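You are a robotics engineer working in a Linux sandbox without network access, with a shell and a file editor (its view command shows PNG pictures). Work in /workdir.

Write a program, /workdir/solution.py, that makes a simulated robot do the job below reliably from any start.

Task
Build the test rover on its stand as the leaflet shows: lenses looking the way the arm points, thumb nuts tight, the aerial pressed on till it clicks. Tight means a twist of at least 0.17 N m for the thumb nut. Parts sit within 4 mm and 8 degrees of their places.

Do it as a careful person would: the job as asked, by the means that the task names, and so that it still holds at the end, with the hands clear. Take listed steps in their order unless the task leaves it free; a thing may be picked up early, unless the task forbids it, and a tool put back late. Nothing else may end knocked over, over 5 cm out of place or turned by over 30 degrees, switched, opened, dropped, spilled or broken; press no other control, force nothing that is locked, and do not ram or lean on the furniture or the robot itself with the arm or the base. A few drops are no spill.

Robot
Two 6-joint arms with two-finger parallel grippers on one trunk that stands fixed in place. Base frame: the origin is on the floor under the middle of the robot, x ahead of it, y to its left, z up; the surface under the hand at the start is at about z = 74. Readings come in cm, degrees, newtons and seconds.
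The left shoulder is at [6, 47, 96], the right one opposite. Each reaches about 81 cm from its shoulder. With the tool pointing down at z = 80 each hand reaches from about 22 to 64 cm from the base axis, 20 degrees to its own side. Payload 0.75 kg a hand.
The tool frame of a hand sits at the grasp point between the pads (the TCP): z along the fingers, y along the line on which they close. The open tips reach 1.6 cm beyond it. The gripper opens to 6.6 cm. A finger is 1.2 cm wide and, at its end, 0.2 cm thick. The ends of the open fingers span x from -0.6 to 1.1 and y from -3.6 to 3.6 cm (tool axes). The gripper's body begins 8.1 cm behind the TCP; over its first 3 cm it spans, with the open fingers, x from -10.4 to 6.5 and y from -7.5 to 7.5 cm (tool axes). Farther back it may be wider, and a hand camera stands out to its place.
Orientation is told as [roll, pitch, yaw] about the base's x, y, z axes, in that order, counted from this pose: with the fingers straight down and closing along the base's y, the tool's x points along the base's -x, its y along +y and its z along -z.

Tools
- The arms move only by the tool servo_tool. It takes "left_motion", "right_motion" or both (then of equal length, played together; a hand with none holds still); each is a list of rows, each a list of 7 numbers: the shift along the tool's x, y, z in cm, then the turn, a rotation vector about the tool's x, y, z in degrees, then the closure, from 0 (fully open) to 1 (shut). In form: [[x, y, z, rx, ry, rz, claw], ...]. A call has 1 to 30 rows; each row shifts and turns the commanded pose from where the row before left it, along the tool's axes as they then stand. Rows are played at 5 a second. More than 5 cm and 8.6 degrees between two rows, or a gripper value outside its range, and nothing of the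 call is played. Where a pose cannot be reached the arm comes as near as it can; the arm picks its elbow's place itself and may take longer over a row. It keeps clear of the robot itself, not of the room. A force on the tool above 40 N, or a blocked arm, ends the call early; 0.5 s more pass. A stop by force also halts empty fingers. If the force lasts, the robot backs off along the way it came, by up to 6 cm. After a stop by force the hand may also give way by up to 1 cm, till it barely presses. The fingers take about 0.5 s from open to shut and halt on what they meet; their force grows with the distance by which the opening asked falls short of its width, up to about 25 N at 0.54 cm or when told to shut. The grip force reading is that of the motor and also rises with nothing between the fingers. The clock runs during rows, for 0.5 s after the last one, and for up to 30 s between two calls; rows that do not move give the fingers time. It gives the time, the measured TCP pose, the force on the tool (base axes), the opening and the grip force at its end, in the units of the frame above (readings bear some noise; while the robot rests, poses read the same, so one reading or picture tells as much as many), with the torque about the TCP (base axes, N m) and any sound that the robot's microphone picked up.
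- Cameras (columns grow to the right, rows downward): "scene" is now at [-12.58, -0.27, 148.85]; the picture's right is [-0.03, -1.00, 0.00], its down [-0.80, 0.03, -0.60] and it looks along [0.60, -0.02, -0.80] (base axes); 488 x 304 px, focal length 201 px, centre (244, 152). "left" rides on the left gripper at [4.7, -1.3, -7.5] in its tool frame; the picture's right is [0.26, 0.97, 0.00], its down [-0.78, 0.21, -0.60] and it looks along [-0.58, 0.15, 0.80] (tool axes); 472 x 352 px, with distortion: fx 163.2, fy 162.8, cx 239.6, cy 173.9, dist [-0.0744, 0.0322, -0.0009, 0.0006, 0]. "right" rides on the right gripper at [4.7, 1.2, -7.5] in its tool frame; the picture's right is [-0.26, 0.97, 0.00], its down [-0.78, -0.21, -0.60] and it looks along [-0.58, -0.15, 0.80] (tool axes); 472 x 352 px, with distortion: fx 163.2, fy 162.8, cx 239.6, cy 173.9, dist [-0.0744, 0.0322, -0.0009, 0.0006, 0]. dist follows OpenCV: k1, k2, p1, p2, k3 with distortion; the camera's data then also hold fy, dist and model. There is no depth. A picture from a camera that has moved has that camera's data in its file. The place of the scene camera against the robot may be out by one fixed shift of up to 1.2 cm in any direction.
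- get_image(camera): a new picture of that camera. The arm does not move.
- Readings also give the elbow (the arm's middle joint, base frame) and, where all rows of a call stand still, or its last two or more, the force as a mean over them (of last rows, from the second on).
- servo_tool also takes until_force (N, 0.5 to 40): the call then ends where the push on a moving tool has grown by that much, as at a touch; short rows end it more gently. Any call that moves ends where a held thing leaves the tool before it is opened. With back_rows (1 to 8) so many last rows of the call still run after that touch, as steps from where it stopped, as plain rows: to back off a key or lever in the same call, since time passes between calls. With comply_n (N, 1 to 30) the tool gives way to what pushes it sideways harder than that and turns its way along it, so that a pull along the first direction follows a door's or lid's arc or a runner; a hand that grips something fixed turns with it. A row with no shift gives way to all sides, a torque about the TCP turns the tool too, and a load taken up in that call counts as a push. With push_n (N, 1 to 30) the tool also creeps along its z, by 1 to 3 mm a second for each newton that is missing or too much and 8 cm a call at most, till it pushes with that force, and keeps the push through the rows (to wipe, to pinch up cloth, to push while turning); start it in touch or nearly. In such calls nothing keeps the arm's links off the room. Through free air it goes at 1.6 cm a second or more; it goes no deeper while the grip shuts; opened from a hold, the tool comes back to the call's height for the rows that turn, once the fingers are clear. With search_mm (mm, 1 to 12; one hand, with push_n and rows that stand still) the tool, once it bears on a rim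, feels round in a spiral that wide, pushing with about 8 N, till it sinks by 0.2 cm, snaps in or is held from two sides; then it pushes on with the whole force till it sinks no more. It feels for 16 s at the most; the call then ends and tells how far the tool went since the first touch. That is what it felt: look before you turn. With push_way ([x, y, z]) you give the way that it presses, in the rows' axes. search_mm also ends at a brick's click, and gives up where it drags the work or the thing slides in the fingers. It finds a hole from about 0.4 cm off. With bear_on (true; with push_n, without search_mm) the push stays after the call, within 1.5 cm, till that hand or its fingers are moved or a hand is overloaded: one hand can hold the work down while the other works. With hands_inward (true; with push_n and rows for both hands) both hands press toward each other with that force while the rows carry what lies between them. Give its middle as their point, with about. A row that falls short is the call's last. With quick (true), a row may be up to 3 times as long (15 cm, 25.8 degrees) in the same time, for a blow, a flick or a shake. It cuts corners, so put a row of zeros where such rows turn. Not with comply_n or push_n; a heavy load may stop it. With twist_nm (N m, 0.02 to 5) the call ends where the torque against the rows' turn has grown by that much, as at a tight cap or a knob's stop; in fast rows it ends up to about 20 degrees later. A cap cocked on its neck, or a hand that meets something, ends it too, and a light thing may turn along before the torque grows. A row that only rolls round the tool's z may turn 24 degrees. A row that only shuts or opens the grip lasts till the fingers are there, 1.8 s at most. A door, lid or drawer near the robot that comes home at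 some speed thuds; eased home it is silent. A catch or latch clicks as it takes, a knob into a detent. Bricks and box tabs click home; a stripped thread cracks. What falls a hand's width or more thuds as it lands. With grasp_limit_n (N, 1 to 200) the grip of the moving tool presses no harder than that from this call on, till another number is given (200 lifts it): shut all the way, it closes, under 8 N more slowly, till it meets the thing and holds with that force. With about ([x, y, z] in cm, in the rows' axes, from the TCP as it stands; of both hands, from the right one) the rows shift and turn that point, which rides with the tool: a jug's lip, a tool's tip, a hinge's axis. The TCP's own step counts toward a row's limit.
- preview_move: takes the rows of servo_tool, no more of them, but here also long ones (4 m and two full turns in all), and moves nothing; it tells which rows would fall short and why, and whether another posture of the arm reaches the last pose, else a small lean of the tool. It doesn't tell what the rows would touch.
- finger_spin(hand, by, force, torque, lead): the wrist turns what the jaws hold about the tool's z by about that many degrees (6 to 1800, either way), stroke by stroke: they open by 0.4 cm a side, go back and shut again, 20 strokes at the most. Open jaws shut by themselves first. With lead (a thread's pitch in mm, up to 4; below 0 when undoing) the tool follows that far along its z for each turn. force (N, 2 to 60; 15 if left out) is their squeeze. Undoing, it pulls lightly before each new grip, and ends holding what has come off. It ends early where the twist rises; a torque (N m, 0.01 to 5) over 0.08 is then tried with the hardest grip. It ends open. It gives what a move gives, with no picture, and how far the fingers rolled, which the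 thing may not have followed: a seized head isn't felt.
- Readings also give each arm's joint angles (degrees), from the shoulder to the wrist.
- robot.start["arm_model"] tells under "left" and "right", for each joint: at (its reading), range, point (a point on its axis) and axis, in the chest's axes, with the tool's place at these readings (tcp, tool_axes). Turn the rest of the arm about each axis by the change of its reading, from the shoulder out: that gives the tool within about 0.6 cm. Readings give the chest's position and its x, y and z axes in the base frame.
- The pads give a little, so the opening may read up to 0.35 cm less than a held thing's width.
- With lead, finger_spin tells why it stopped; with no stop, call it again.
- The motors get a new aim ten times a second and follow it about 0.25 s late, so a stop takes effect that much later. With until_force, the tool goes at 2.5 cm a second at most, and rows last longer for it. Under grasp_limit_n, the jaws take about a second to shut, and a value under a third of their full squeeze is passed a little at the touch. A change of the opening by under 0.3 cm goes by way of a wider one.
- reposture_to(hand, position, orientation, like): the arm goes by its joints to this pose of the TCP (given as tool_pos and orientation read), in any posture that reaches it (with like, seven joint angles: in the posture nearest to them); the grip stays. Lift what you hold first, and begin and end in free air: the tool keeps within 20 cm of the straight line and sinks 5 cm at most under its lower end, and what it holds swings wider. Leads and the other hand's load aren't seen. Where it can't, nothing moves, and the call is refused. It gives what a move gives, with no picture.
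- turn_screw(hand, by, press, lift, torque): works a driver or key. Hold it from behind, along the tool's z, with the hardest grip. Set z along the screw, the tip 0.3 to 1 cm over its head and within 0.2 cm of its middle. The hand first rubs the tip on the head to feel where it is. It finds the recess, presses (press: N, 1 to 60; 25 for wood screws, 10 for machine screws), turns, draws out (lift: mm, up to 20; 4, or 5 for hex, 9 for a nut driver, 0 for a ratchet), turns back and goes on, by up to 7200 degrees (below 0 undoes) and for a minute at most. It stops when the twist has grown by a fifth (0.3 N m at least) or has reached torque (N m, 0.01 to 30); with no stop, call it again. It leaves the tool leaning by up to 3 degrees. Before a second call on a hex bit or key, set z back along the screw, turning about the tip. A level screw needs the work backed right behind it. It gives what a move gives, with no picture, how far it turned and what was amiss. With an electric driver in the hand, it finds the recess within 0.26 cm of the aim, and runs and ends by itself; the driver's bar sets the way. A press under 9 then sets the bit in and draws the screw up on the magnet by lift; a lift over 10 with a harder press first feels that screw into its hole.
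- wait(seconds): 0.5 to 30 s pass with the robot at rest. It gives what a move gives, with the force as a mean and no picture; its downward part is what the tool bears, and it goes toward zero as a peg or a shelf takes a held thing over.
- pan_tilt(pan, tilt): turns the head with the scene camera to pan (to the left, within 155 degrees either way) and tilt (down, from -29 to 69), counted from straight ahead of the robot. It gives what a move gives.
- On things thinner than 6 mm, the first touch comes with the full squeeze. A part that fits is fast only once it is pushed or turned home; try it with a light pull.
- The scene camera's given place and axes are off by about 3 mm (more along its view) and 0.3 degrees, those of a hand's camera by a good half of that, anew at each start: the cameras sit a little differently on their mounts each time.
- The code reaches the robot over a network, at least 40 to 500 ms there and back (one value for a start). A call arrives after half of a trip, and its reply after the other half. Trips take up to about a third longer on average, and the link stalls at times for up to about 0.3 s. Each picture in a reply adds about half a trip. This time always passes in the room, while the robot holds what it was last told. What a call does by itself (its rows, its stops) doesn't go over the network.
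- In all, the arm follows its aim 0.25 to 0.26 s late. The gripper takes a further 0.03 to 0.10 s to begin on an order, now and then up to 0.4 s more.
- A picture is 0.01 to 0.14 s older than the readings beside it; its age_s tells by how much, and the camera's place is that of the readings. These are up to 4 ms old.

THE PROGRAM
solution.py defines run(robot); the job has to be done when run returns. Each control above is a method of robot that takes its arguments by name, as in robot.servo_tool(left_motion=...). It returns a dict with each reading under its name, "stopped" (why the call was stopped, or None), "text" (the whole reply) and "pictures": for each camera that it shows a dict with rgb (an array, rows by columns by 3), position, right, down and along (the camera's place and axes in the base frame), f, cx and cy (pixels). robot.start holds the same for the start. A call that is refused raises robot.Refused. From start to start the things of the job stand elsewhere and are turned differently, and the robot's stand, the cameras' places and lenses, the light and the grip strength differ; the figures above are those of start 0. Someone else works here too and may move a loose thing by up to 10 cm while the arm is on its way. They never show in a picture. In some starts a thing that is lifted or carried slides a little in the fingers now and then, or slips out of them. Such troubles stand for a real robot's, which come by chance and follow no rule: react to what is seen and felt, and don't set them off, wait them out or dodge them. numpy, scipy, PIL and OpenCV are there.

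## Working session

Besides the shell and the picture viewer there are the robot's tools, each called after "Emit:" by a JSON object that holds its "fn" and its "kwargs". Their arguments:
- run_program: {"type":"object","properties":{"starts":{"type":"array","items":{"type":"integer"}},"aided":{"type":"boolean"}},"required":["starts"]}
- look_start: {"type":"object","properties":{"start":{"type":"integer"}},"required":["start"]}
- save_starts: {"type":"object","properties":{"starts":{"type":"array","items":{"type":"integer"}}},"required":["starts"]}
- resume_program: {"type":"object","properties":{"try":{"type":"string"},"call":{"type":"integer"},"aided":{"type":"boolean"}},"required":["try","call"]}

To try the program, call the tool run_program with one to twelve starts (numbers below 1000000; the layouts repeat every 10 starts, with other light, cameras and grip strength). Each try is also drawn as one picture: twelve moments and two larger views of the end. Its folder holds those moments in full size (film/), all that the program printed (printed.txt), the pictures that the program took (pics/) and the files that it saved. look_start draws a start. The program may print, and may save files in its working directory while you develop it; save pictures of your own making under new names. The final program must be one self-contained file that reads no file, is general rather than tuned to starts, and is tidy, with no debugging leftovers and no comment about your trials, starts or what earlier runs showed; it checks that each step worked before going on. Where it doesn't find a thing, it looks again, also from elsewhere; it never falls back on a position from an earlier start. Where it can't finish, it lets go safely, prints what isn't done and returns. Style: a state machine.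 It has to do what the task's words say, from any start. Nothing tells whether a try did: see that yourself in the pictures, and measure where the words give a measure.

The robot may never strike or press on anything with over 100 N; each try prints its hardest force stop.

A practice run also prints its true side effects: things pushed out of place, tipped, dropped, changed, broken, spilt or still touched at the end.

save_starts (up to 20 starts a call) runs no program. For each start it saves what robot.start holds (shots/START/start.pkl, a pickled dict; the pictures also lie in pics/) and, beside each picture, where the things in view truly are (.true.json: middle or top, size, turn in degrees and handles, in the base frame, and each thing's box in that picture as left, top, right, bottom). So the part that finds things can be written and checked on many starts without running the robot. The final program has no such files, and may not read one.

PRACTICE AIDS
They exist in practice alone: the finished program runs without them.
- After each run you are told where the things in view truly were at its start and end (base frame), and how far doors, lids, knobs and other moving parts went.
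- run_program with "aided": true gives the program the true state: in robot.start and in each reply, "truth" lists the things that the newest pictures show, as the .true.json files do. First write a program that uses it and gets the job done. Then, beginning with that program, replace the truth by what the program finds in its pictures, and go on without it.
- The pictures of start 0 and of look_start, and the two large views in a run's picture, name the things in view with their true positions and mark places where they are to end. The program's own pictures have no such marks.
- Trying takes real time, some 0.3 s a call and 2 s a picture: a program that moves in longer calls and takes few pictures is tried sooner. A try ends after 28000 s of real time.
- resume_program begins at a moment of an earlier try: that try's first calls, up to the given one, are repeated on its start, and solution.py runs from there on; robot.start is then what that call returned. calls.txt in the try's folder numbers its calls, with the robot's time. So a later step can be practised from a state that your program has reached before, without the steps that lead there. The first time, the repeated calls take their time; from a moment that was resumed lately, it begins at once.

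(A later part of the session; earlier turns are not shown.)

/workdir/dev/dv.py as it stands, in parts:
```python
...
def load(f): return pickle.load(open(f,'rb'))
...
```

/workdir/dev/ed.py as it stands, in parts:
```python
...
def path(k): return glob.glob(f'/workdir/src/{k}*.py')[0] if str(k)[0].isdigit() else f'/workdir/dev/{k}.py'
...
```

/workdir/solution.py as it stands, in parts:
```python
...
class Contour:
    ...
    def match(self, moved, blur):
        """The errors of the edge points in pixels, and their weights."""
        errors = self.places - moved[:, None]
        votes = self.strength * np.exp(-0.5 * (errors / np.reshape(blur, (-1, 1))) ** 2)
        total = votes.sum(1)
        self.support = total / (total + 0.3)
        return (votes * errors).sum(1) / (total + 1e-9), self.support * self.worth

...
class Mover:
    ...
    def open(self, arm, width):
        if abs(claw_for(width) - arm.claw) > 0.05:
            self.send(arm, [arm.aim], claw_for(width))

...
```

Emit:
{"fn": "run_program", "kwargs": {"starts": [228,229,230,231,232,233,234,235,236,237]}}

```text
start 228: the program ran to its end; ended at 2279 s after 1638 calls; force stops 0; side effects: none; picture: runs/051_start228/film.png
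truly, at the start (base frame, cm): rover chassis middle [37.0, 30.0, 78.1], turned -90.0 degrees; wheel leg middle [40.5, 9.3, 79.8], turned 2.0 degrees; wheel leg middle [51.8, 30.7, 80.4], turned -90.0 degrees; wheel leg middle [51.8, 22.7, 80.4], turned -90.0 degrees; wheel leg middle [47.4, 45.4, 79.8], turned 8.0 degrees; wheel leg middle [58.2, 30.7, 80.4], turned 90.0 degrees; wheel leg middle [58.2, 22.7, 80.4], turned 90.0 degrees; rover battery middle [39.5, -9.2, 76.5], turned -80.0 degrees; rover computer middle [29.6, -21.3, 76.5], turned 17.0 degrees; rover deck middle [55.5, -35.3, 76.3], turned -90.0 degrees; solar wing middle [42.3, -25.8, 76.7], turned -90.0 degrees; solar wing middle [42.3, -40.3, 76.7], turned -90.0 degrees; camera mast middle [34.0, 14.7, 80.8], turned -90.0 degrees; camera head middle [31.5, 4.0, 76.7], turned 54.0 degrees; dish aerial middle [40.5, 0.5, 77.3], turned 89.0 degrees; coring arm middle [26.1, -30.1, 74.9], turned -55.0 degrees
truly, at the end (base frame, cm): rover chassis middle [50.5, -2.5, 82.6], turned -91.0 degrees; wheel leg middle [58.5, 5.8, 80.5], turned 89.0 degrees; wheel leg middle [42.8, 6.1, 80.5], turned -91.0 degrees; wheel leg middle [42.6, -1.7, 80.5], turned -91.0 degrees; wheel leg middle [42.5, -9.5, 80.5], turned -91.0 degrees; wheel leg middle [58.2, -9.8, 80.5], turned 89.0 degrees; wheel leg middle [58.4, -2.0, 80.5], turned 89.0 degrees; rover deck middle [50.4, -1.8, 85.3], turned -91.0 degrees; solar wing middle [42.0, -1.6, 85.8], turned -91.0 degrees; solar wing middle [58.8, -1.9, 85.8], turned 89.0 degrees; camera mast middle [47.3, -6.4, 90.2], turned -1.0 degrees; camera head middle [47.3, -6.8, 96.5], turned -91.0 degrees; dish aerial middle [53.5, 2.7, 86.7], turned -6.0 degrees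; coring arm middle [50.3, -15.6, 83.2], turned -1.0 degrees; thumb nut middle [50.3, -10.5, 85.3], turned -4.0 degrees; thumb nut middle [50.7, 6.7, 85.3], turned 42.0 degrees
357 s, chassis: fitted
390 s, wheel leg: hand_over failed, stopped in row 7 (left hand): the held thing left the tool; the commanded pose is now the measured one
428 s, wheel leg: fit failed, stopped in row 15 (left hand): the held thing left the tool; the commanded pose is now the measured one
534 s, wheel leg: fitted
607 s, wheel leg: fit failed, stopped in row 9 (left hand): the held thing left the tool; the commanded pose is now the measured one
670 s, wheel leg: hand_over failed, the part is not where it was
754 s, wheel leg: fitted
804 s, wheel leg: fitted
855 s, wheel leg: fitted
979 s, wheel leg: fitted
1062 s, wheel leg: fitted
1125 s, computer: fitted
1180 s, battery: fitted
1240 s, coring arm: fitted
1300 s, deck: fitted
1373 s, thumb nut: fitted
1582 s, thumb nut: holds 0.19 N m
1650 s, thumb nut: fitted
1894 s, thumb nut: holds 0.19 N m
1945 s, solar wing: fitted
1989 s, solar wing: fitted
2051 s, red aerial: fitted
2104 s, mast: fitted
2159 s, dish: fitted
2265 s, camera head: fitted

start 229: the program ran to its end; ended at 2425 s after 1488 calls; force stops 0; side effects: none; picture: runs/051_start229/film.png
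truly, at the start (base frame, cm): rover chassis middle [39.8, 28.6, 78.1], turned -110.0 degrees; wheel leg middle [56.8, 33.7, 80.4], turned -90.0 degrees; wheel leg middle [56.8, 25.7, 80.4], turned -90.0 degrees; wheel leg middle [56.8, 17.7, 80.4], turned -90.0 degrees; wheel leg middle [63.2, 33.7, 80.4], turned 90.0 degrees; wheel leg middle [63.2, 25.7, 80.4], turned 90.0 degrees; wheel leg middle [55.9, 42.0, 78.8], turned -107.0 degrees; rover battery middle [37.9, -51.1, 76.5], turned -42.0 degrees; rover computer middle [33.2, -34.1, 76.3], turned 19.0 degrees; rover deck middle [60.5, -40.3, 76.3], turned -90.0 degrees; solar wing middle [47.3, -30.8, 76.7], turned -90.0 degrees; solar wing middle [47.3, -45.3, 76.7], turned -90.0 degrees; camera mast middle [39.0, 9.7, 80.8], turned -90.0 degrees; camera head middle [45.5, -1.2, 76.7], turned -28.0 degrees; dish aerial middle [32.0, 6.6, 76.3], turned -12.0 degrees; coring arm middle [33.9, -17.7, 76.6], turned -13.0 degrees
truly, at the end (base frame, cm): rover chassis middle [55.4, -7.4, 82.6], turned -89.0 degrees; wheel leg middle [63.3, -14.5, 80.5], turned 91.0 degrees; wheel leg middle [47.5, 0.9, 80.5], turned -89.0 degrees; wheel leg middle [47.5, -6.9, 80.5], turned -89.0 degrees; wheel leg middle [63.2, 1.1, 80.5], turned 91.0 degrees; wheel leg middle [47.6, -14.7, 80.5], turned -89.0 degrees; rover deck middle [55.3, -6.7, 85.3], turned -89.0 degrees; solar wing middle [46.9, -6.8, 85.8], turned -89.0 degrees; solar wing middle [63.7, -6.6, 85.8], turned 91.0 degrees; camera mast middle [52.4, -11.5, 90.2], turned 1.0 degrees; camera head middle [52.4, -11.9, 96.5], turned -88.0 degrees; dish aerial middle [58.2, -2.2, 86.7], turned -65.0 degrees; coring arm middle [55.5, -20.5, 83.2], turned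 1.0 degrees; thumb nut middle [55.5, -15.3, 85.3], turned -91.0 degrees; whip aerial middle [51.9, -2.3, 88.4], turned 94.0 degrees
222 s, chassis: fitted
300 s, wheel leg: fitted
452 s, wheel leg: fitted
686 s, wheel leg: fitted
758 s, wheel leg: fitted
810 s, wheel leg: fitted
866 s, wheel leg: fitted
934 s, battery: fitted
998 s, computer: fitted
1060 s, coring arm: fitted
1134 s, deck: fitted
1260 s, thumb nut: fitted
1482 s, thumb nut: holds 0.20 N m
1565 s, thumb nut: fitted
1882 s, thumb nut: holds 0.20 N m
2001 s, solar wing: fitted
2054 s, solar wing: fitted
2123 s, dish: fitted
2207 s, mast: fitted
2270 s, red aerial: fitted
2409 s, camera head: fitted

start 230: the program ran to its end; ended at 2184 s after 1592 calls; force stops 0; side effects: none; picture: runs/051_start230/film.png
truly, at the start (base frame, cm): rover chassis middle [41.9, 15.0, 78.1], turned -90.0 degrees; wheel leg middle [66.8, 22.5, 79.9], turned -7.0 degrees; wheel leg middle [56.8, 15.7, 80.4], turned -90.0 degrees; wheel leg middle [50.5, 5.3, 78.9], turned -174.0 degrees; wheel leg middle [53.5, 33.0, 78.8], turned -23.0 degrees; wheel leg middle [63.2, 15.7, 80.4], turned 90.0 degrees; wheel leg middle [63.2, 7.7, 80.4], turned 90.0 degrees; rover battery middle [44.5, -26.9, 76.5], turned -56.0 degrees; rover computer middle [38.3, -52.0, 76.5], turned 82.0 degrees; rover deck middle [60.5, -50.3, 76.3], turned -90.0 degrees; solar wing middle [47.3, -40.8, 76.7], turned -90.0 degrees; solar wing middle [47.3, -55.3, 76.7], turned -90.0 degrees; camera mast middle [39.0, -0.3, 80.8], turned -90.0 degrees; camera head middle [34.1, -10.0, 76.7], turned 167.0 degrees; dish aerial middle [32.3, -20.4, 76.3], turned -112.0 degrees; coring arm middle [35.8, -32.2, 75.9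], turned 116.0 degrees
truly, at the end (base frame, cm): rover chassis middle [55.6, -17.5, 82.6], turned -90.0 degrees; wheel leg middle [47.7, -24.6, 80.5], turned -90.0 degrees; wheel leg middle [47.7, -9.0, 80.5], turned -90.0 degrees; wheel leg middle [63.4, -24.6, 80.5], turned 90.0 degrees; wheel leg middle [47.7, -16.8, 80.5], turned -90.0 degrees; wheel leg middle [63.4, -9.0, 80.5], turned 90.0 degrees; rover deck middle [55.5, -16.9, 85.3], turned -90.0 degrees; solar wing middle [47.1, -16.9, 85.8], turned -90.0 degrees; solar wing middle [63.9, -16.9, 85.8], turned 90.0 degrees; camera mast middle [52.5, -21.6, 90.2], turned 0.0 degrees; camera head middle [52.5, -22.0, 96.5], turned -90.0 degrees; dish aerial middle [58.5, -12.4, 86.7], turned 8.0 degrees; coring arm middle [55.6, -30.6, 83.2], turned 0.0 degrees; thumb nut middle [55.6, -25.4, 85.3], turned 35.0 degrees; thumb nut middle [55.6, -8.2, 85.3], turned -89.0 degrees; whip aerial middle [52.1, -12.4, 88.4], turned 89.0 degrees
266 s, chassis: fitted
328 s, wheel leg: fitted
426 s, wheel leg: fitted
630 s, wheel leg: fitted
772 s, wheel leg: fitted
815 s, wheel leg: hand_over failed, the part is not where it was
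982 s, wheel leg: fitted
1040 s, wheel leg: fitted
1105 s, computer: fitted
1162 s, battery: fitted
1251 s, coring arm: fitted
1308 s, deck: fitted
1367 s, thumb nut: fitted
1602 s, thumb nut: holds 0.20 N m
1657 s, thumb nut: fitted
1824 s, thumb nut: holds 0.20 N m
1898 s, solar wing: fitted
1948 s, solar wing: fitted
2005 s, dish: fitted
2062 s, red aerial: fitted
2118 s, mast: fitted
2174 s, camera head: fitted

start 231: the program ran to its end; ended at 2305 s after 1639 calls; force stops 0; side effects: none; picture: runs/051_start231/film.png
truly, at the start (base frame, cm): rover chassis middle [42.0, 35.0, 78.1], turned -90.0 degrees; wheel leg middle [56.8, 43.7, 80.4], turned -90.0 degrees; wheel leg middle [56.8, 35.7, 80.4], turned -90.0 degrees; wheel leg middle [58.4, 19.6, 79.8], turned -154.0 degrees; wheel leg middle [63.2, 43.7, 80.4], turned 90.0 degrees; wheel leg middle [63.2, 35.7, 80.4], turned 90.0 degrees; wheel leg middle [63.2, 27.7, 80.4], turned 90.0 degrees; rover battery middle [34.1, -34.8, 76.5], turned 20.0 degrees; rover computer middle [38.5, -25.3, 76.5], turned -90.0 degrees; rover deck middle [60.5, -30.3, 76.3], turned -90.0 degrees; solar wing middle [47.3, -20.8, 76.7], turned -90.0 degrees; solar wing middle [47.3, -35.3, 76.7], turned -90.0 degrees; camera mast middle [39.0, 19.7, 80.8], turned -90.0 degrees; camera head middle [45.6, 17.0, 76.7], turned -88.0 degrees; dish aerial middle [43.7, -1.5, 77.3], turned -88.0 degrees; coring arm middle [32.4, 15.9, 75.0], turned 61.0 degrees
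truly, at the end (base frame, cm): rover chassis middle [55.4, 2.6, 82.6], turned -90.0 degrees; wheel leg middle [47.6, -4.5, 80.5], turned -90.0 degrees; wheel leg middle [47.5, 3.2, 80.5], turned -90.0 degrees; wheel leg middle [47.5, 11.1, 80.5], turned -90.0 degrees; wheel leg middle [63.3, -4.4, 80.5], turned 90.0 degrees; wheel leg middle [63.2, 11.1, 80.5], turned 90.0 degrees; rover deck middle [55.3, 3.2, 85.3], turned -90.0 degrees; solar wing middle [46.9, 3.1, 85.8], turned -90.0 degrees; solar wing middle [63.7, 3.2, 85.8], turned 90.0 degrees; camera mast middle [52.3, -1.5, 90.2], turned -179.0 degrees; camera head middle [52.3, -2.0, 96.5], turned -89.0 degrees; dish aerial middle [58.2, 7.7, 86.7], turned 136.0 degrees; coring arm middle [55.5, -10.5, 83.2], turned 0.0 degrees; thumb nut middle [55.3, 11.9, 85.3], turned 32.0 degrees; thumb nut middle [55.4, -5.3, 85.3], turned -177.0 degrees; whip aerial middle [51.9, 7.7, 88.4], turned 32.0 degrees
392 s, chassis: fitted
572 s, wheel leg: fitted
626 s, wheel leg: fitted
676 s, wheel leg: fitted
738 s, wheel leg: fitted
785 s, wheel leg: fitted
843 s, wheel leg: fitted
919 s, battery: fitted
970 s, computer: fitted
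1069 s, coring arm: fitted
1208 s, deck: fitted
1274 s, thumb nut: fitted
1540 s, thumb nut: holds 0.20 N m
1599 s, thumb nut: fitted
1827 s, thumb nut: holds 0.20 N m
1952 s, solar wing: fitted
2010 s, solar wing: fitted
2078 s, red aerial: fitted
2141 s, dish: fitted
2240 s, mast: fitted
2291 s, camera head: fitted

start 232: the program ran to its end; ended at 2372 s after 1747 calls; force stops 0; side effects: none; picture: runs/051_start232/film.png
truly, at the start (base frame, cm): rover chassis middle [40.4, 28.7, 78.1], turned -132.0 degrees; wheel leg middle [57.8, 41.3, 78.8], turned -177.0 degrees; wheel leg middle [47.7, 11.2, 79.8], turned 93.0 degrees; wheel leg middle [63.0, 9.2, 79.8], turned 167.0 degrees; wheel leg middle [63.2, 33.7, 80.4], turned 90.0 degrees; wheel leg middle [63.2, 25.7, 80.4], turned 90.0 degrees; wheel leg middle [63.2, 17.7, 80.4], turned 90.0 degrees; rover battery middle [36.6, -49.5, 76.5], turned -150.0 degrees; rover computer middle [44.0, -20.1, 76.5], turned -179.0 degrees; rover deck middle [60.5, -40.3, 76.3], turned -90.0 degrees; solar wing middle [47.3, -30.8, 76.7], turned -90.0 degrees; solar wing middle [47.3, -45.3, 76.7], turned -90.0 degrees; camera mast middle [39.0, 9.7, 80.8], turned -90.0 degrees; camera head middle [45.1, -7.4, 76.7], turned 87.0 degrees; dish aerial middle [34.8, -7.0, 77.3], turned 42.0 degrees; coring arm middle [35.7, -26.6, 75.9], turned -31.0 degrees
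truly, at the end (base frame, cm): rover chassis middle [55.6, -7.5, 82.6], turned -90.0 degrees; wheel leg middle [47.7, -6.8, 80.5], turned -90.0 degrees; wheel leg middle [63.4, -14.6, 80.5], turned 90.0 degrees; wheel leg middle [47.7, 1.0, 80.5], turned -90.0 degrees; wheel leg middle [63.5, 1.0, 80.5], turned 90.0 degrees; wheel leg middle [63.4, -6.8, 80.5], turned 90.0 degrees; wheel leg middle [47.7, -14.6, 80.5], turned -90.0 degrees; rover deck middle [55.5, -6.7, 85.3], turned -90.0 degrees; solar wing middle [47.0, -6.6, 85.8], turned -90.0 degrees; solar wing middle [63.9, -6.7, 85.8], turned 90.0 degrees; camera mast middle [52.5, -11.4, 90.2], turned -91.0 degrees; camera head middle [52.4, -11.8, 96.5], turned -91.0 degrees; dish aerial middle [58.5, -2.2, 86.7], turned 154.0 degrees; coring arm middle [55.5, -20.5, 83.2], turned 0.0 degrees; thumb nut middle [55.6, 1.8, 85.3], turned 123.0 degrees; thumb nut middle [55.5, -15.4, 85.3], turned -156.0 degrees
457 s, chassis: fitted
516 s, wheel leg: fitted
606 s, wheel leg: fitted
740 s, wheel leg: fitted
893 s, wheel leg: fitted
955 s, wheel leg: fitted
1005 s, wheel leg: fitted
1059 s, battery: fitted
1109 s, computer: fitted
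1203 s, coring arm: fitted
1262 s, deck: fitted
1328 s, thumb nut: fitted
1622 s, thumb nut: holds 0.20 N m
1707 s, thumb nut: fitted
1898 s, thumb nut: holds 0.21 N m
2041 s, solar wing: fitted
2082 s, solar wing: fitted
2137 s, dish: fitted
2206 s, red aerial: fitted
2228 s, mast: pick failed, the part is not where it was
2306 s, mast: fitted
2360 s, camera head: fitted

start 233: the program ran to its end; ended at 2225 s after 1450 calls; force stops 0; side effects: none; picture: runs/051_start233/film.png
truly, at the start (base frame, cm): rover chassis middle [37.0, 30.0, 78.1], turned -90.0 degrees; wheel leg middle [49.7, 41.4, 79.8], turned 169.0 degrees; wheel leg middle [51.8, 30.7, 80.4], turned -90.0 degrees; wheel leg middle [48.0, 14.5, 77.4], turned -100.0 degrees; wheel leg middle [58.2, 38.7, 80.4], turned 90.0 degrees; wheel leg middle [58.2, 30.7, 80.4], turned 90.0 degrees; wheel leg middle [58.2, 22.7, 80.4], turned 90.0 degrees; rover battery middle [31.3, -43.4, 76.5], turned 147.0 degrees; rover computer middle [39.8, -12.0, 76.5], turned -129.0 degrees; rover deck middle [55.5, -35.3, 76.3], turned -90.0 degrees; solar wing middle [42.3, -25.8, 76.7], turned -90.0 degrees; solar wing middle [42.3, -40.3, 76.7], turned -90.0 degrees; camera mast middle [34.0, 14.7, 80.8], turned -90.0 degrees; camera head middle [38.5, 1.8, 76.7], turned 54.0 degrees; dish aerial middle [39.3, 14.6, 77.3], turned -13.0 degrees; coring arm middle [30.1, -13.3, 75.9], turned -46.0 degrees
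truly, at the end (base frame, cm): rover chassis middle [50.5, -2.5, 82.6], turned -90.0 degrees; wheel leg middle [42.6, -1.9, 80.5], turned -90.0 degrees; wheel leg middle [42.7, -9.7, 80.5], turned -90.0 degrees; wheel leg middle [58.4, -9.5, 80.5], turned 90.0 degrees; wheel leg middle [58.3, -1.8, 80.5], turned 90.0 degrees; wheel leg middle [42.6, 5.9, 80.5], turned -90.0 degrees; wheel leg middle [58.3, 6.0, 80.5], turned 90.0 degrees; rover deck middle [50.4, -1.8, 85.3], turned -90.0 degrees; solar wing middle [42.0, -1.9, 85.8], turned -90.0 degrees; solar wing middle [58.8, -1.7, 85.8], turned 90.0 degrees; camera mast middle [47.4, -6.5, 90.2], turned 0.0 degrees; camera head middle [47.4, -6.9, 96.5], turned -90.0 degrees; dish aerial middle [53.4, 2.7, 86.7], turned 125.0 degrees; coring arm middle [50.6, -15.6, 83.2], turned 0.0 degrees; thumb nut middle [50.5, -10.4, 85.3], turned 103.0 degrees; thumb nut middle [50.4, 6.8, 85.3], turned -11.0 degrees
402 s, chassis: fitted
517 s, wheel leg: fitted
574 s, wheel leg: fitted
626 s, wheel leg: fitted
691 s, wheel leg: fitted
747 s, wheel leg: fitted
806 s, wheel leg: fitted
862 s, battery: fitted
886 s, computer: pick failed, stopped in row 4 (right hand): the held thing left the tool; the commanded pose is now the measured one
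949 s, computer: fitted
1013 s, coring arm: fitted
1075 s, deck: fitted
1204 s, thumb nut: fitted
1406 s, thumb nut: holds 0.20 N m
1480 s, thumb nut: fitted
1725 s, thumb nut: holds 0.20 N m
1776 s, solar wing: fitted
1823 s, solar wing: fitted
1895 s, dish: fitted
1955 s, red aerial: click failed, it does not click
2001 s, red aerial: fitted
2062 s, mast: fitted
2120 s, camera head: fitted
2209 s, red aerial: fitted

start 234: the program ran to its end; ended at 2083 s after 1524 calls; force stops 0; side effects: none; picture: runs/051_start234/film.png
truly, at the start (base frame, cm): rover chassis middle [44.9, 9.4, 78.1], turned -85.0 degrees; wheel leg middle [56.8, 13.7, 80.4], turned -90.0 degrees; wheel leg middle [56.8, 5.7, 80.4], turned -90.0 degrees; wheel leg middle [56.8, -2.3, 80.4], turned -90.0 degrees; wheel leg middle [57.2, 22.0, 78.8], turned -93.0 degrees; wheel leg middle [63.2, 5.7, 80.4], turned 90.0 degrees; wheel leg middle [63.2, -2.3, 80.4], turned 90.0 degrees; rover battery middle [36.0, -62.0, 76.5], turned 19.0 degrees; rover computer middle [44.8, -25.7, 76.5], turned 4.0 degrees; rover deck middle [60.5, -60.3, 76.3], turned -90.0 degrees; solar wing middle [46.9, -56.7, 76.4], turned -112.0 degrees; solar wing middle [38.1, -74.3, 75.2], turned -88.0 degrees; camera mast middle [39.0, -10.3, 80.8], turned -90.0 degrees; camera head middle [45.6, -18.5, 76.7], turned 145.0 degrees; dish aerial middle [33.0, -39.2, 76.3], turned -4.0 degrees; coring arm middle [47.2, -38.9, 75.9], turned 153.0 degrees
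truly, at the end (base frame, cm): rover chassis middle [55.4, -27.5, 82.6], turned -90.0 degrees; wheel leg middle [63.2, -19.0, 80.5], turned 90.0 degrees; wheel leg middle [47.5, -19.1, 80.5], turned -90.0 degrees; wheel leg middle [47.6, -26.9, 80.5], turned -90.0 degrees; wheel leg middle [63.3, -26.8, 80.5], turned 90.0 degrees; wheel leg middle [47.6, -34.7, 80.5], turned -90.0 degrees; wheel leg middle [63.3, -34.5, 80.5], turned 90.0 degrees; rover deck middle [55.3, -26.9, 85.3], turned -90.0 degrees; solar wing middle [46.9, -27.0, 85.8], turned -90.0 degrees; solar wing middle [63.8, -26.9, 85.8], turned 90.0 degrees; camera mast middle [52.4, -31.6, 90.2], turned 90.0 degrees; camera head middle [52.4, -32.0, 96.5], turned -89.0 degrees; dish aerial middle [58.3, -22.4, 86.7], turned 160.0 degrees; coring arm middle [55.5, -40.6, 83.2], turned 0.0 degrees; thumb nut middle [55.4, -18.2, 85.3], turned -80.0 degrees; thumb nut middle [55.5, -35.4, 85.3], turned 98.0 degrees
338 s, chassis: fitted
463 s, wheel leg: fitted
543 s, wheel leg: fitted
686 s, wheel leg: fitted
725 s, wheel leg: fitted
802 s, wheel leg: fitted
842 s, wheel leg: fit failed, it has turned in the fingers
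896 s, wheel leg: fitted
955 s, battery: fitted
1050 s, computer: fitted
1117 s, coring arm: hand_over failed, the part is not where it was
1131 s, coring arm: hand_over failed, the part is not where it was
1191 s, coring arm: fitted
1252 s, deck: fitted
1302 s, thumb nut: fitted
1480 s, thumb nut: holds 0.20 N m
1536 s, thumb nut: fitted
1740 s, thumb nut: holds 0.20 N m
1794 s, solar wing: fitted
1848 s, solar wing: fitted
1903 s, dish: fitted
1954 s, red aerial: fitted
2015 s, mast: fitted
2074 s, camera head: fitted

start 235: the program ran to its end; ended at 2360 s after 1517 calls; force stops 0; side effects: none; picture: runs/051_start235/film.png
truly, at the start (base frame, cm): rover chassis middle [42.0, 15.0, 78.1], turned -90.0 degrees; wheel leg middle [56.8, 23.7, 80.4], turned -90.0 degrees; wheel leg middle [53.8, 12.6, 80.4], turned 133.0 degrees; wheel leg middle [45.2, -7.2, 79.8], turned -92.0 degrees; wheel leg middle [49.4, 31.5, 78.8], turned 97.0 degrees; wheel leg middle [65.0, 24.2, 80.4], turned -5.0 degrees; wheel leg middle [63.2, 7.7, 80.4], turned 90.0 degrees; rover battery middle [34.8, -60.1, 76.5], turned -112.0 degrees; rover computer middle [56.4, -33.4, 76.5], turned 115.0 degrees; rover deck middle [60.5, -50.3, 76.3], turned -90.0 degrees; solar wing middle [47.3, -40.8, 76.7], turned -90.0 degrees; solar wing middle [46.9, -56.0, 76.7], turned 84.0 degrees; camera mast middle [39.0, -0.3, 80.8], turned -90.0 degrees; camera head middle [36.4, -10.5, 76.7], turned -143.0 degrees; dish aerial middle [44.7, -23.2, 77.3], turned 87.0 degrees; coring arm middle [38.7, -35.0, 75.9], turned -107.0 degrees
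truly, at the end (base frame, cm): rover chassis middle [55.3, -17.5, 82.6], turned -90.0 degrees; wheel leg middle [47.4, -16.9, 80.5], turned -90.0 degrees; wheel leg middle [63.2, -24.6, 80.5], turned 90.0 degrees; wheel leg middle [47.4, -24.7, 80.5], turned -90.0 degrees; wheel leg middle [47.4, -9.1, 80.5], turned -90.0 degrees; wheel leg middle [63.1, -16.9, 80.5], turned 90.0 degrees; wheel leg middle [63.1, -9.1, 80.5], turned 90.0 degrees; rover deck middle [55.2, -16.9, 85.3], turned -90.0 degrees; solar wing middle [63.6, -16.9, 85.8], turned 90.0 degrees; solar wing middle [46.8, -17.0, 85.8], turned -90.0 degrees; camera mast middle [52.2, -21.6, 90.2], turned -90.0 degrees; camera head middle [52.2, -22.0, 96.5], turned -90.0 degrees; dish aerial middle [58.2, -12.4, 86.7], turned -27.0 degrees; coring arm middle [55.3, -30.6, 83.2], turned 0.0 degrees; thumb nut middle [55.3, -8.3, 85.3], turned -65.0 degrees; thumb nut middle [55.3, -25.5, 85.3], turned 16.0 degrees
364 s, chassis: fitted
438 s, wheel leg: fitted
524 s, wheel leg: fitted
709 s, wheel leg: fitted
808 s, wheel leg: fitted
971 s, wheel leg: fitted
1064 s, wheel leg: fitted
1129 s, battery: fitted
1193 s, computer: fitted
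1290 s, coring arm: fitted
1356 s, deck: fitted
1425 s, thumb nut: fitted
1714 s, thumb nut: holds 0.20 N m
1784 s, thumb nut: fitted
2001 s, thumb nut: holds 0.20 N m
2057 s, solar wing: fitted
2119 s, solar wing: fitted
2175 s, red aerial: fitted
2230 s, mast: fitted
2288 s, dish: fitted
2349 s, camera head: fitted

start 236: the program ran to its end; ended at 2234 s after 1577 calls; force stops 0; side effects: none; picture: runs/051_start236/film.png
truly, at the start (base frame, cm): rover chassis middle [34.5, 33.9, 78.1], turned 73.0 degrees; wheel leg middle [52.1, 47.5, 78.8], turned 10.0 degrees; wheel leg middle [49.1, 37.5, 80.4], turned 109.0 degrees; wheel leg middle [47.5, 13.0, 77.8], turned -99.0 degrees; wheel leg middle [58.2, 38.7, 80.4], turned 90.0 degrees; wheel leg middle [58.2, 30.7, 80.4], turned 90.0 degrees; wheel leg middle [58.2, 22.7, 80.4], turned 90.0 degrees; rover battery middle [51.4, -20.2, 76.5], turned -16.0 degrees; rover computer middle [30.9, -49.4, 76.1], turned -83.0 degrees; rover deck middle [55.5, -35.3, 76.3], turned -90.0 degrees; solar wing middle [42.3, -25.8, 76.7], turned -90.0 degrees; solar wing middle [42.3, -40.3, 76.7], turned -90.0 degrees; camera mast middle [34.0, 14.7, 80.8], turned -90.0 degrees; camera head middle [36.8, 9.1, 76.7], turned 119.0 degrees; dish aerial middle [39.7, -15.9, 77.3], turned 177.0 degrees; coring arm middle [29.5, -32.7, 75.9], turned 23.0 degrees
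truly, at the end (base frame, cm): rover chassis middle [50.4, -2.4, 82.6], turned -90.0 degrees; wheel leg middle [42.6, -9.6, 80.5], turned -90.0 degrees; wheel leg middle [42.6, -1.8, 80.5], turned -90.0 degrees; wheel leg middle [58.3, -9.6, 80.5], turned 90.0 degrees; wheel leg middle [58.3, -1.8, 80.5], turned 90.0 degrees; wheel leg middle [42.6, 6.1, 80.5], turned -90.0 degrees; wheel leg middle [58.3, 6.0, 80.5], turned 90.0 degrees; rover deck middle [50.4, -1.8, 85.3], turned -90.0 degrees; solar wing middle [42.0, -1.7, 85.8], turned -90.0 degrees; solar wing middle [58.8, -1.8, 85.8], turned 90.0 degrees; camera mast middle [47.4, -6.4, 90.2], turned 0.0 degrees; camera head middle [47.4, -6.8, 96.5], turned -90.0 degrees; dish aerial middle [53.4, 2.7, 86.7], turned 137.0 degrees; coring arm middle [50.4, -15.5, 83.2], turned 0.0 degrees; thumb nut middle [50.4, -10.4, 85.3], turned -82.0 degrees; thumb nut middle [50.4, 6.8, 85.3], turned 32.0 degrees
509 s, chassis: fitted
572 s, wheel leg: fitted
668 s, wheel leg: fitted
731 s, wheel leg: fitted
805 s, wheel leg: fitted
864 s, wheel leg: fitted
926 s, wheel leg: fitted
988 s, battery: fitted
1042 s, computer: fitted
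1136 s, coring arm: fitted
1195 s, deck: fitted
1270 s, thumb nut: fitted
1525 s, thumb nut: holds 0.17 N m
1584 s, thumb nut: fitted
1850 s, thumb nut: holds 0.17 N m
1902 s, solar wing: fitted
1946 s, solar wing: fitted
1996 s, dish: fitted
2059 s, red aerial: fitted
2142 s, mast: fitted
2220 s, camera head: fitted

start 237: the program ran to its end; ended at 2125 s after 1500 calls; force stops 0; side effects: none; picture: runs/051_start237/film.png
truly, at the start (base frame, cm): rover chassis middle [39.5, 19.6, 78.1], turned -129.0 degrees; wheel leg middle [56.8, 23.7, 80.4], turned -90.0 degrees; wheel leg middle [56.8, 15.7, 80.4], turned -90.0 degrees; wheel leg middle [47.6, -0.3, 79.8], turned 13.0 degrees; wheel leg middle [63.2, 23.7, 80.4], turned 90.0 degrees; wheel leg middle [63.2, 15.7, 80.4], turned 90.0 degrees; wheel leg middle [63.2, 7.7, 80.4], turned 90.0 degrees; rover battery middle [34.0, -64.1, 76.2], turned 79.0 degrees; rover computer middle [37.4, -41.1, 76.5], turned -13.0 degrees; rover deck middle [60.5, -50.3, 76.3], turned -90.0 degrees; solar wing middle [47.3, -40.8, 76.7], turned -90.0 degrees; solar wing middle [45.3, -59.5, 76.1], turned 68.0 degrees; camera mast middle [39.0, -0.3, 80.8], turned -90.0 degrees; camera head middle [35.8, -7.6, 76.7], turned 64.0 degrees; dish aerial middle [33.3, -17.3, 76.3], turned 40.0 degrees; coring arm middle [42.6, -20.7, 75.9], turned 95.0 degrees
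truly, at the end (base frame, cm): rover chassis middle [55.5, -17.5, 82.6], turned -90.0 degrees; wheel leg middle [47.6, -16.8, 80.5], turned -90.0 degrees; wheel leg middle [47.6, -9.0, 80.5], turned -90.0 degrees; wheel leg middle [47.6, -24.6, 80.5], turned -90.0 degrees; wheel leg middle [63.3, -24.6, 80.5], turned 90.0 degrees; wheel leg middle [63.3, -9.0, 80.5], turned 90.0 degrees; rover deck middle [55.5, -16.7, 85.3], turned -90.0 degrees; solar wing middle [47.0, -16.8, 85.8], turned -90.0 degrees; solar wing middle [63.9, -16.7, 85.8], turned 90.0 degrees; camera mast middle [52.5, -21.5, 90.2], turned 0.0 degrees; camera head middle [52.5, -21.8, 96.5], turned -90.0 degrees; dish aerial middle [58.4, -12.3, 86.7], turned 147.0 degrees; coring arm middle [55.5, -30.6, 83.2], turned 0.0 degrees; thumb nut middle [55.5, -25.4, 85.3], turned 147.0 degrees; thumb nut middle [55.5, -8.2, 85.3], turned 58.0 degrees; whip aerial middle [52.1, -12.3, 88.4], turned 88.0 degrees
302 s, chassis: fitted
382 s, wheel leg: fitted
528 s, wheel leg: fitted
668 s, wheel leg: fitted
737 s, wheel leg: fitted
802 s, wheel leg: fitted
868 s, wheel leg: fitted
934 s, battery: fitted
991 s, computer: fitted
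1095 s, coring arm: fitted
1157 s, deck: fitted
1222 s, thumb nut: fitted
1476 s, thumb nut: holds 0.20 N m
1537 s, thumb nut: fitted
1744 s, thumb nut: holds 0.20 N m
1810 s, solar wing: fitted
1871 s, solar wing: fitted
1932 s, dish: fitted
1985 s, red aerial: fitted
2047 s, mast: fitted
2114 s, camera head: fitted
```

```bash
cd /workdir/runs; ls 051_start233 051_start233/film; for s in 228 229 230 231 232 233 234 235 236 237; do echo "== $s"; grep -i -c "click" 051_start$s/calls.txt; grep -il "click\|thud" 051_start$s/*.* ; done; tail -5 051_start233/calls.txt | cut -c1-300; grep -n "click" ../solution.py; python3 - <<'E'
from PIL import Image
import glob
print(Image.open('051_start233/film.png').size)
for f in sorted(glob.glob('051_start233/film/*')): print(f, Image.open(f).size if f.endswith(('png','jpg')) else '')
E
```

```text
051_start233:
calls.txt
film
film.png
pics
printed.txt
solution.py

051_start233/film:
00_0s.png
01_48s.png
02_142s.png
03_228s.png
04_354s.png
05_557s.png
06_765s.png
07_996s.png
08_1239s.png
09_1525s.png
10_1883s.png
11_2225s.png
== 228
0
051_start228/solution.py
== 229
0
051_start229/solution.py
== 230
0
051_start230/solution.py
== 231
0
051_start231/solution.py
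== 232
0
051_start232/solution.py
== 233
0
051_start233/printed.txt
051_start233/solution.py
== 234
0
051_start234/solution.py
== 235
0
051_start235/solution.py
== 236
0
051_start236/solution.py
== 237
0
051_start237/solution.py
1446 2214.4 s get_image
1447 2218.2 s servo_tool
1448 2221.5 s servo_tool
1449 2221.6 s get_image
1450 2225.1 s servo_tool
1910:        self.robot, self.world, self.reply, self.clicked = robot, world, None, False
1915:        for sound in re.findall("snap|click|pop", " ".join(re.findall("heard:.*", text))):
1916:            self.clicked = sound != "pop"
2480:        return self.click if self.part.kind is WHIP else self.check
2482:    def click(self):
2483:        """Presses the aerial on, harder and harder, till it clicks."""
2486:            if self.mover.clicked:
2489:        raise Trouble("it does not click")
2507:            if part.kind is WHIP and not self.mover.clicked:
(1280, 1000)
051_start233/film/00_0s.png (640, 400)
051_start233/film/01_48s.png (640, 400)
051_start233/film/02_142s.png (640, 400)
051_start233/film/03_228s.png (640, 400)
051_start233/film/04_354s.png (640, 400)
051_start233/film/05_557s.png (640, 400)
051_start233/film/06_765s.png (640, 400)
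051_start233/film/07_996s.png (640, 400)
051_start233/film/08_1239s.png (640, 400)
051_start233/film/09_1525s.png (640, 400)
051_start233/film/10_1883s.png (640, 400)
051_start233/film/11_2225s.png (640, 400)
```

View /workdir/runs/051_start233/film.png

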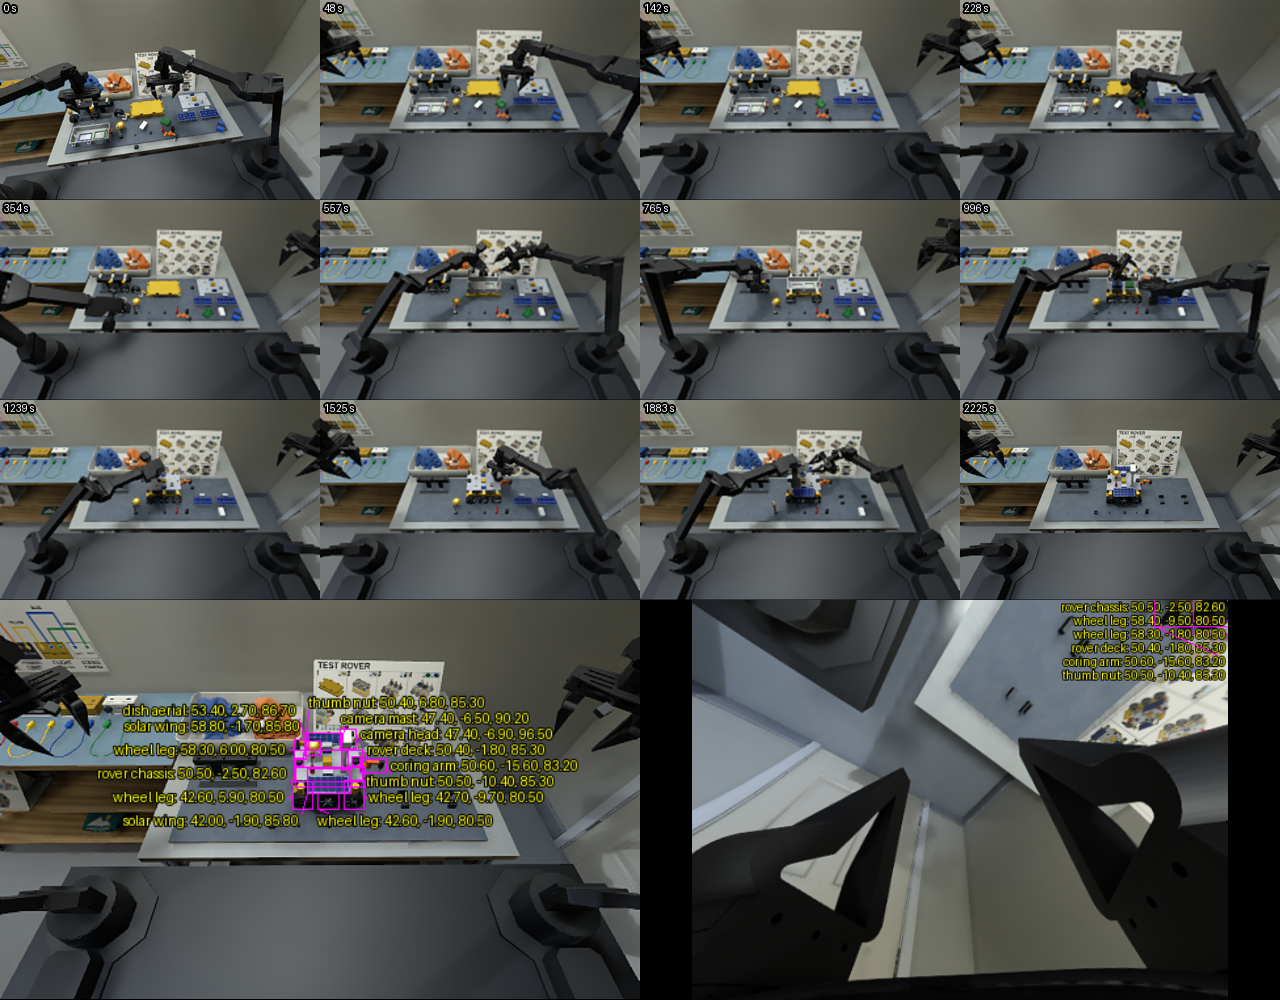

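```bash
cd /workdir; sed -n 2474,2512p solution.py; cmp solution.py runs/051_start233/solution.py && echo same; ls runs/051_start233/pics | tail -8; timeout 40 python3 - <<'E'
from PIL import Image, ImageDraw
import glob, os, re, json, numpy as np
C={228:(50.5,-2.5),229:(55.4,-7.4),230:(55.6,-17.5),231:(55.4,2.6),232:(55.6,-7.5),233:(50.5,-2.5),234:(55.4,-27.5),235:(55.3,-17.5),236:(50.4,-2.4),237:(55.5,-17.5)}
sheet=Image.new('RGB',(5*380,4*300))
for i,s in enumerate(C):
    fs=[f for f in glob.glob(f'runs/051_start{s}/pics/*') if f.endswith(('png','jpg'))]
    fs.sort(key=lambda f:int(re.match(r'\d+',os.path.basename(f)).group()))
    hand=[f for f in fs if 'scene' not in f][-2:]
    print(s,len(fs),[os.path.basename(f) for f in hand])
    for k,f in enumerate(hand):
        im=Image.open(f).convert('RGB')
        try:
            j=json.load(open(f.rsplit('.',1)[0]+'.json')); d=np.array([*C[s],86])-j['position']
            u=j['cx']+j['f']*d@np.array(j['right'])/(d@np.array(j['along'])); v=j['cy']+j['f']*d@np.array(j['down'])/(d@np.array(j['along']))
            im=im.crop((int(u-114),int(v-90),int(u+114),int(v+90)))
        except Exception as e: print(e)
        im=im.resize((380,300),Image.LANCZOS); ImageDraw.Draw(im).text((3,3),f'{s} {os.path.basename(f)}',fill='yellow')
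        sheet.paste(im,((i%5)*380,(2*(i//5)+k)*300))
sheet.save('tmp/end051.png')
E
```

```text
                or pick_cost(self.world, nut, nut.pose) < 8 + 1.5 * nut.pushes):
            self.purpose = ASIDE
        return self.plan

    def fit(self):
        self.lower(self.route[0].arm, self.route[0].station.pose)
        return self.click if self.part.kind is WHIP else self.check

    def click(self):
        """Presses the aerial on, harder and harder, till it clicks."""
        for _ in range(7):
            self.mover.press(self.world.holder(self.part), self.part.centre, 3)
            if self.mover.clicked:
                self.part.fast = True
                return self.check
        raise Trouble("it does not click")

    def check(self):
        self.part.job, self.part.reviewed = self.job, self.part.kind in (DECK, NUT)
        if self.release(self.world.holder(self.part)) < 0.55 or not self.world.sits(self.part, self.job):
            self.verify(self.part)
        self.tell("fitted")
        return self.choose

    def review(self):
        """Looks over what is fitted, before the deck covers it and at the end."""
        parts, views = [part for part in self.world.fitted if not part.reviewed], []
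        for part in parts:
            self.world.loosen([part], spread(1, 0.08))
        for y in (7, -7):
            views += self.scout.view(np.array([0, y, 9]), 24, views)
        for part in parts:
            self.job, part.reviewed = part.job, True
            if part.kind is WHIP and not self.mover.clicked:
                part.job, part.fast = None, False
            elif part.misses or not self.world.sits(part, part.job):
                self.verify(part)
        return self.choose

same
984_right.json
984_right.png
987_right.json
987_right.png
994_right.json
994_right.png
996_right.json
996_right.png
228 405 ['1700_left.png', '1703_right.png']
229 343 ['1552_right.png', '1554_right.png']
230 382 ['1655_right.png', '1657_right.png']
231 377 ['1702_left.png', '1704_left.png']
232 409 ['1810_right.png', '1812_right.png']
233 353 ['1511_left.png', '1514_right.png']
234 380 ['1584_right.png', '1586_right.png']
235 363 ['1580_right.png', '1582_right.png']
236 372 ['1640_left.png', '1643_right.png']
237 348 ['1562_right.png', '1564_right.png']
```

View /workdir/tmp/end051.png

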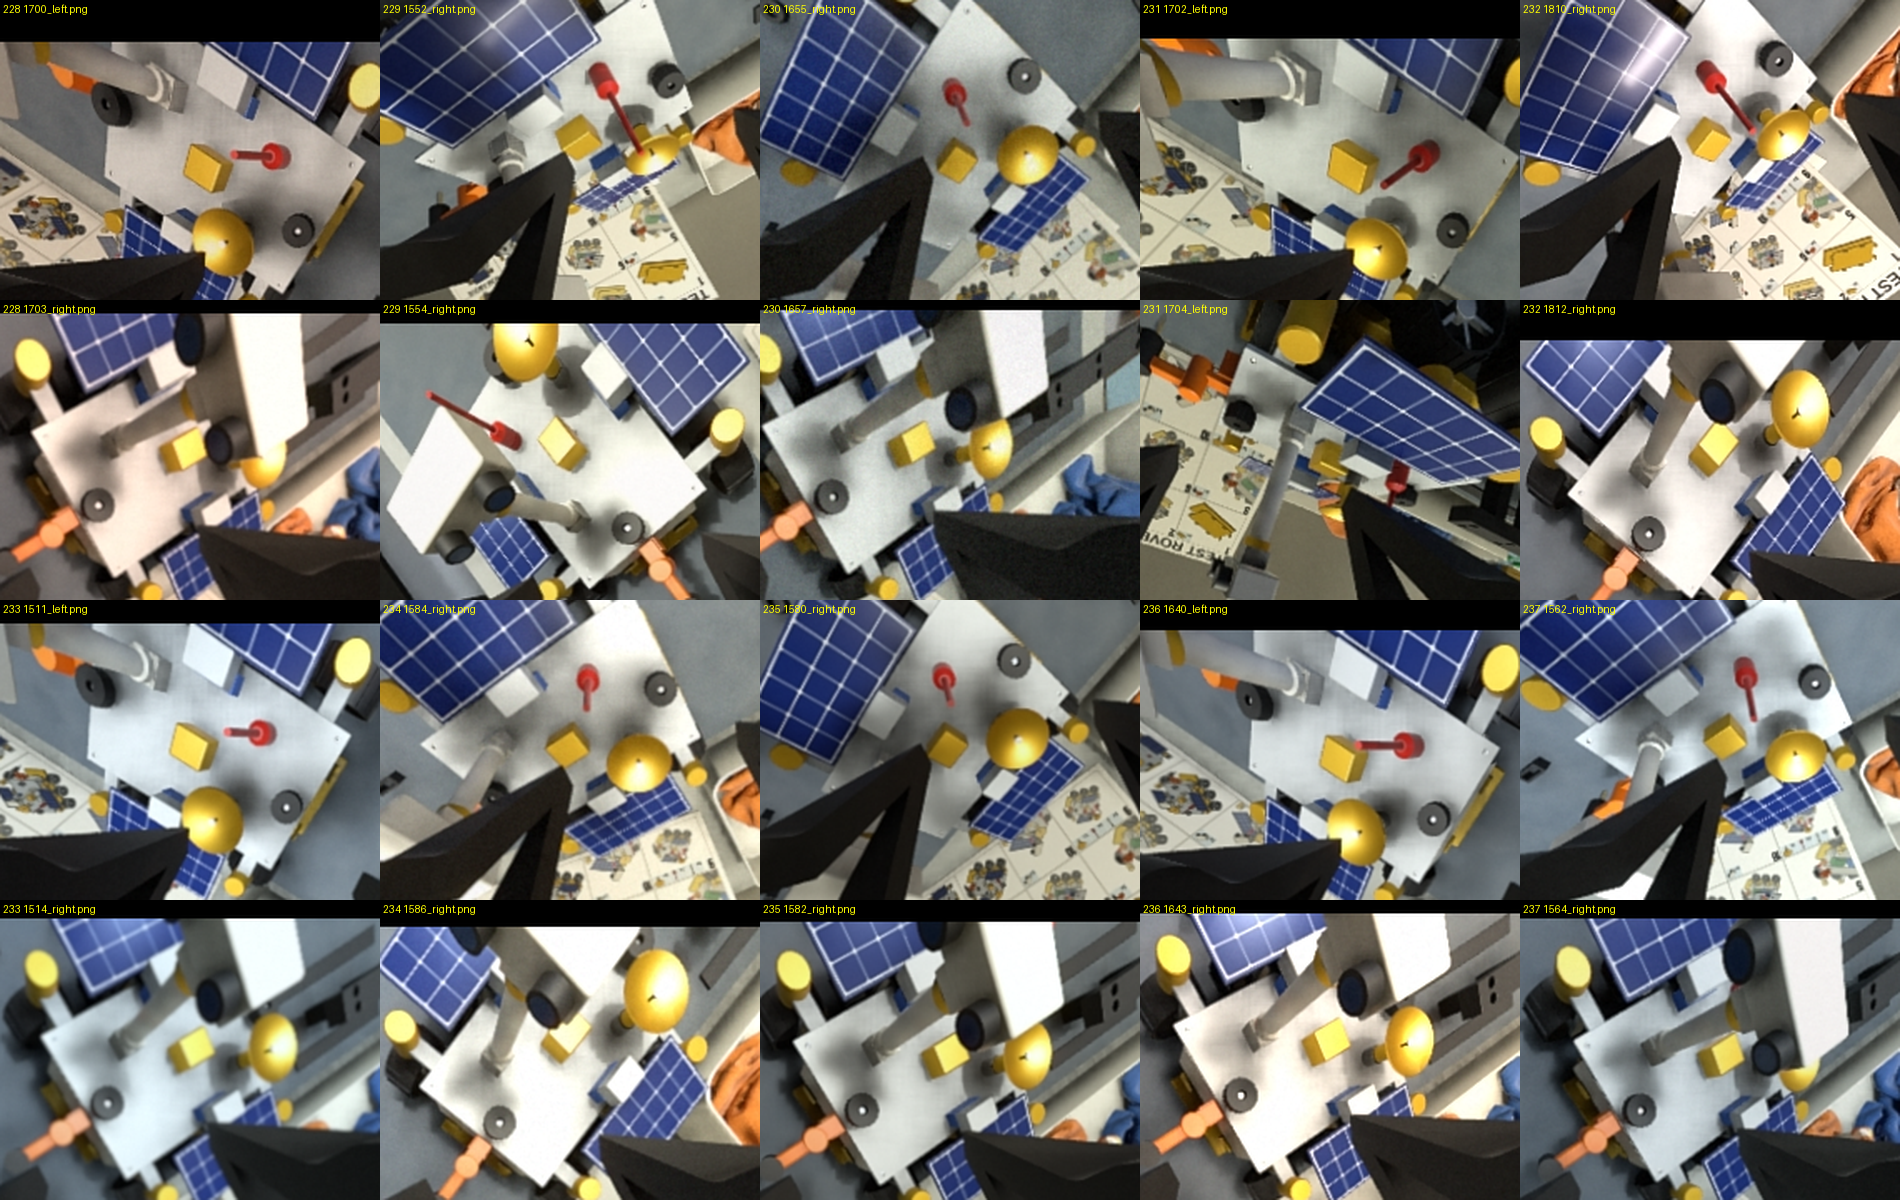

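```bash
cd /workdir; timeout 40 python3 - <<'E'
from PIL import Image, ImageDraw
import glob, os, re, json, numpy as np
C={229:(63.3,-6.7),230:(63.4,-16.8),231:(63.3,3.3),237:(63.3,-16.8)}
sheet=Image.new('RGB',(4*420,3*300))
for i,s in enumerate(C):
    fs=sorted(glob.glob(f'runs/051_start{s}/pics/*.png'),key=lambda f:int(re.match(r'\d+',os.path.basename(f)).group()))
    c=[]
    for n,f in enumerate(fs):
        if 'scene' in f or n<0.68*len(fs): continue
        try: j=json.load(open(f[:-4]+'.json'))
        except Exception: continue
        d=np.array([*C[s],82])-j['position']; z=d@np.array(j['along'])
        u=j['cx']+j['f']*d@np.array(j['right'])/z; v=j['cy']+j['f']*d@np.array(j['down'])/z
        if 5<z<30 and 60<u<410 and 40<v<230: c.append((f,u,v))
    for k,(f,u,v) in enumerate([c[0],c[-1]] if c else []):
        im=Image.open(f).convert('RGB').crop((int(u-105),int(v-75),int(u+105),int(v+75))).resize((420,300),Image.LANCZOS)
        D=ImageDraw.Draw(im); D.text((3,3),f'{s} {os.path.basename(f)}',fill='yellow'); D.ellipse((204,144,216,156),outline='red')
        sheet.paste(im,(i*420,k*300))
    im=Image.open(sorted(glob.glob(f'runs/051_start{s}/film/*'))[-1]).convert('RGB').crop((110,30,530,330))
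    sheet.paste(im,(i*420,600))
sheet.save('tmp/legs051.png')
E
grep -n "DEV\|open(.*['\"][rw]b\?['\"]\|pickle\|truth" solution.py | head
```

```text
(no output)
```

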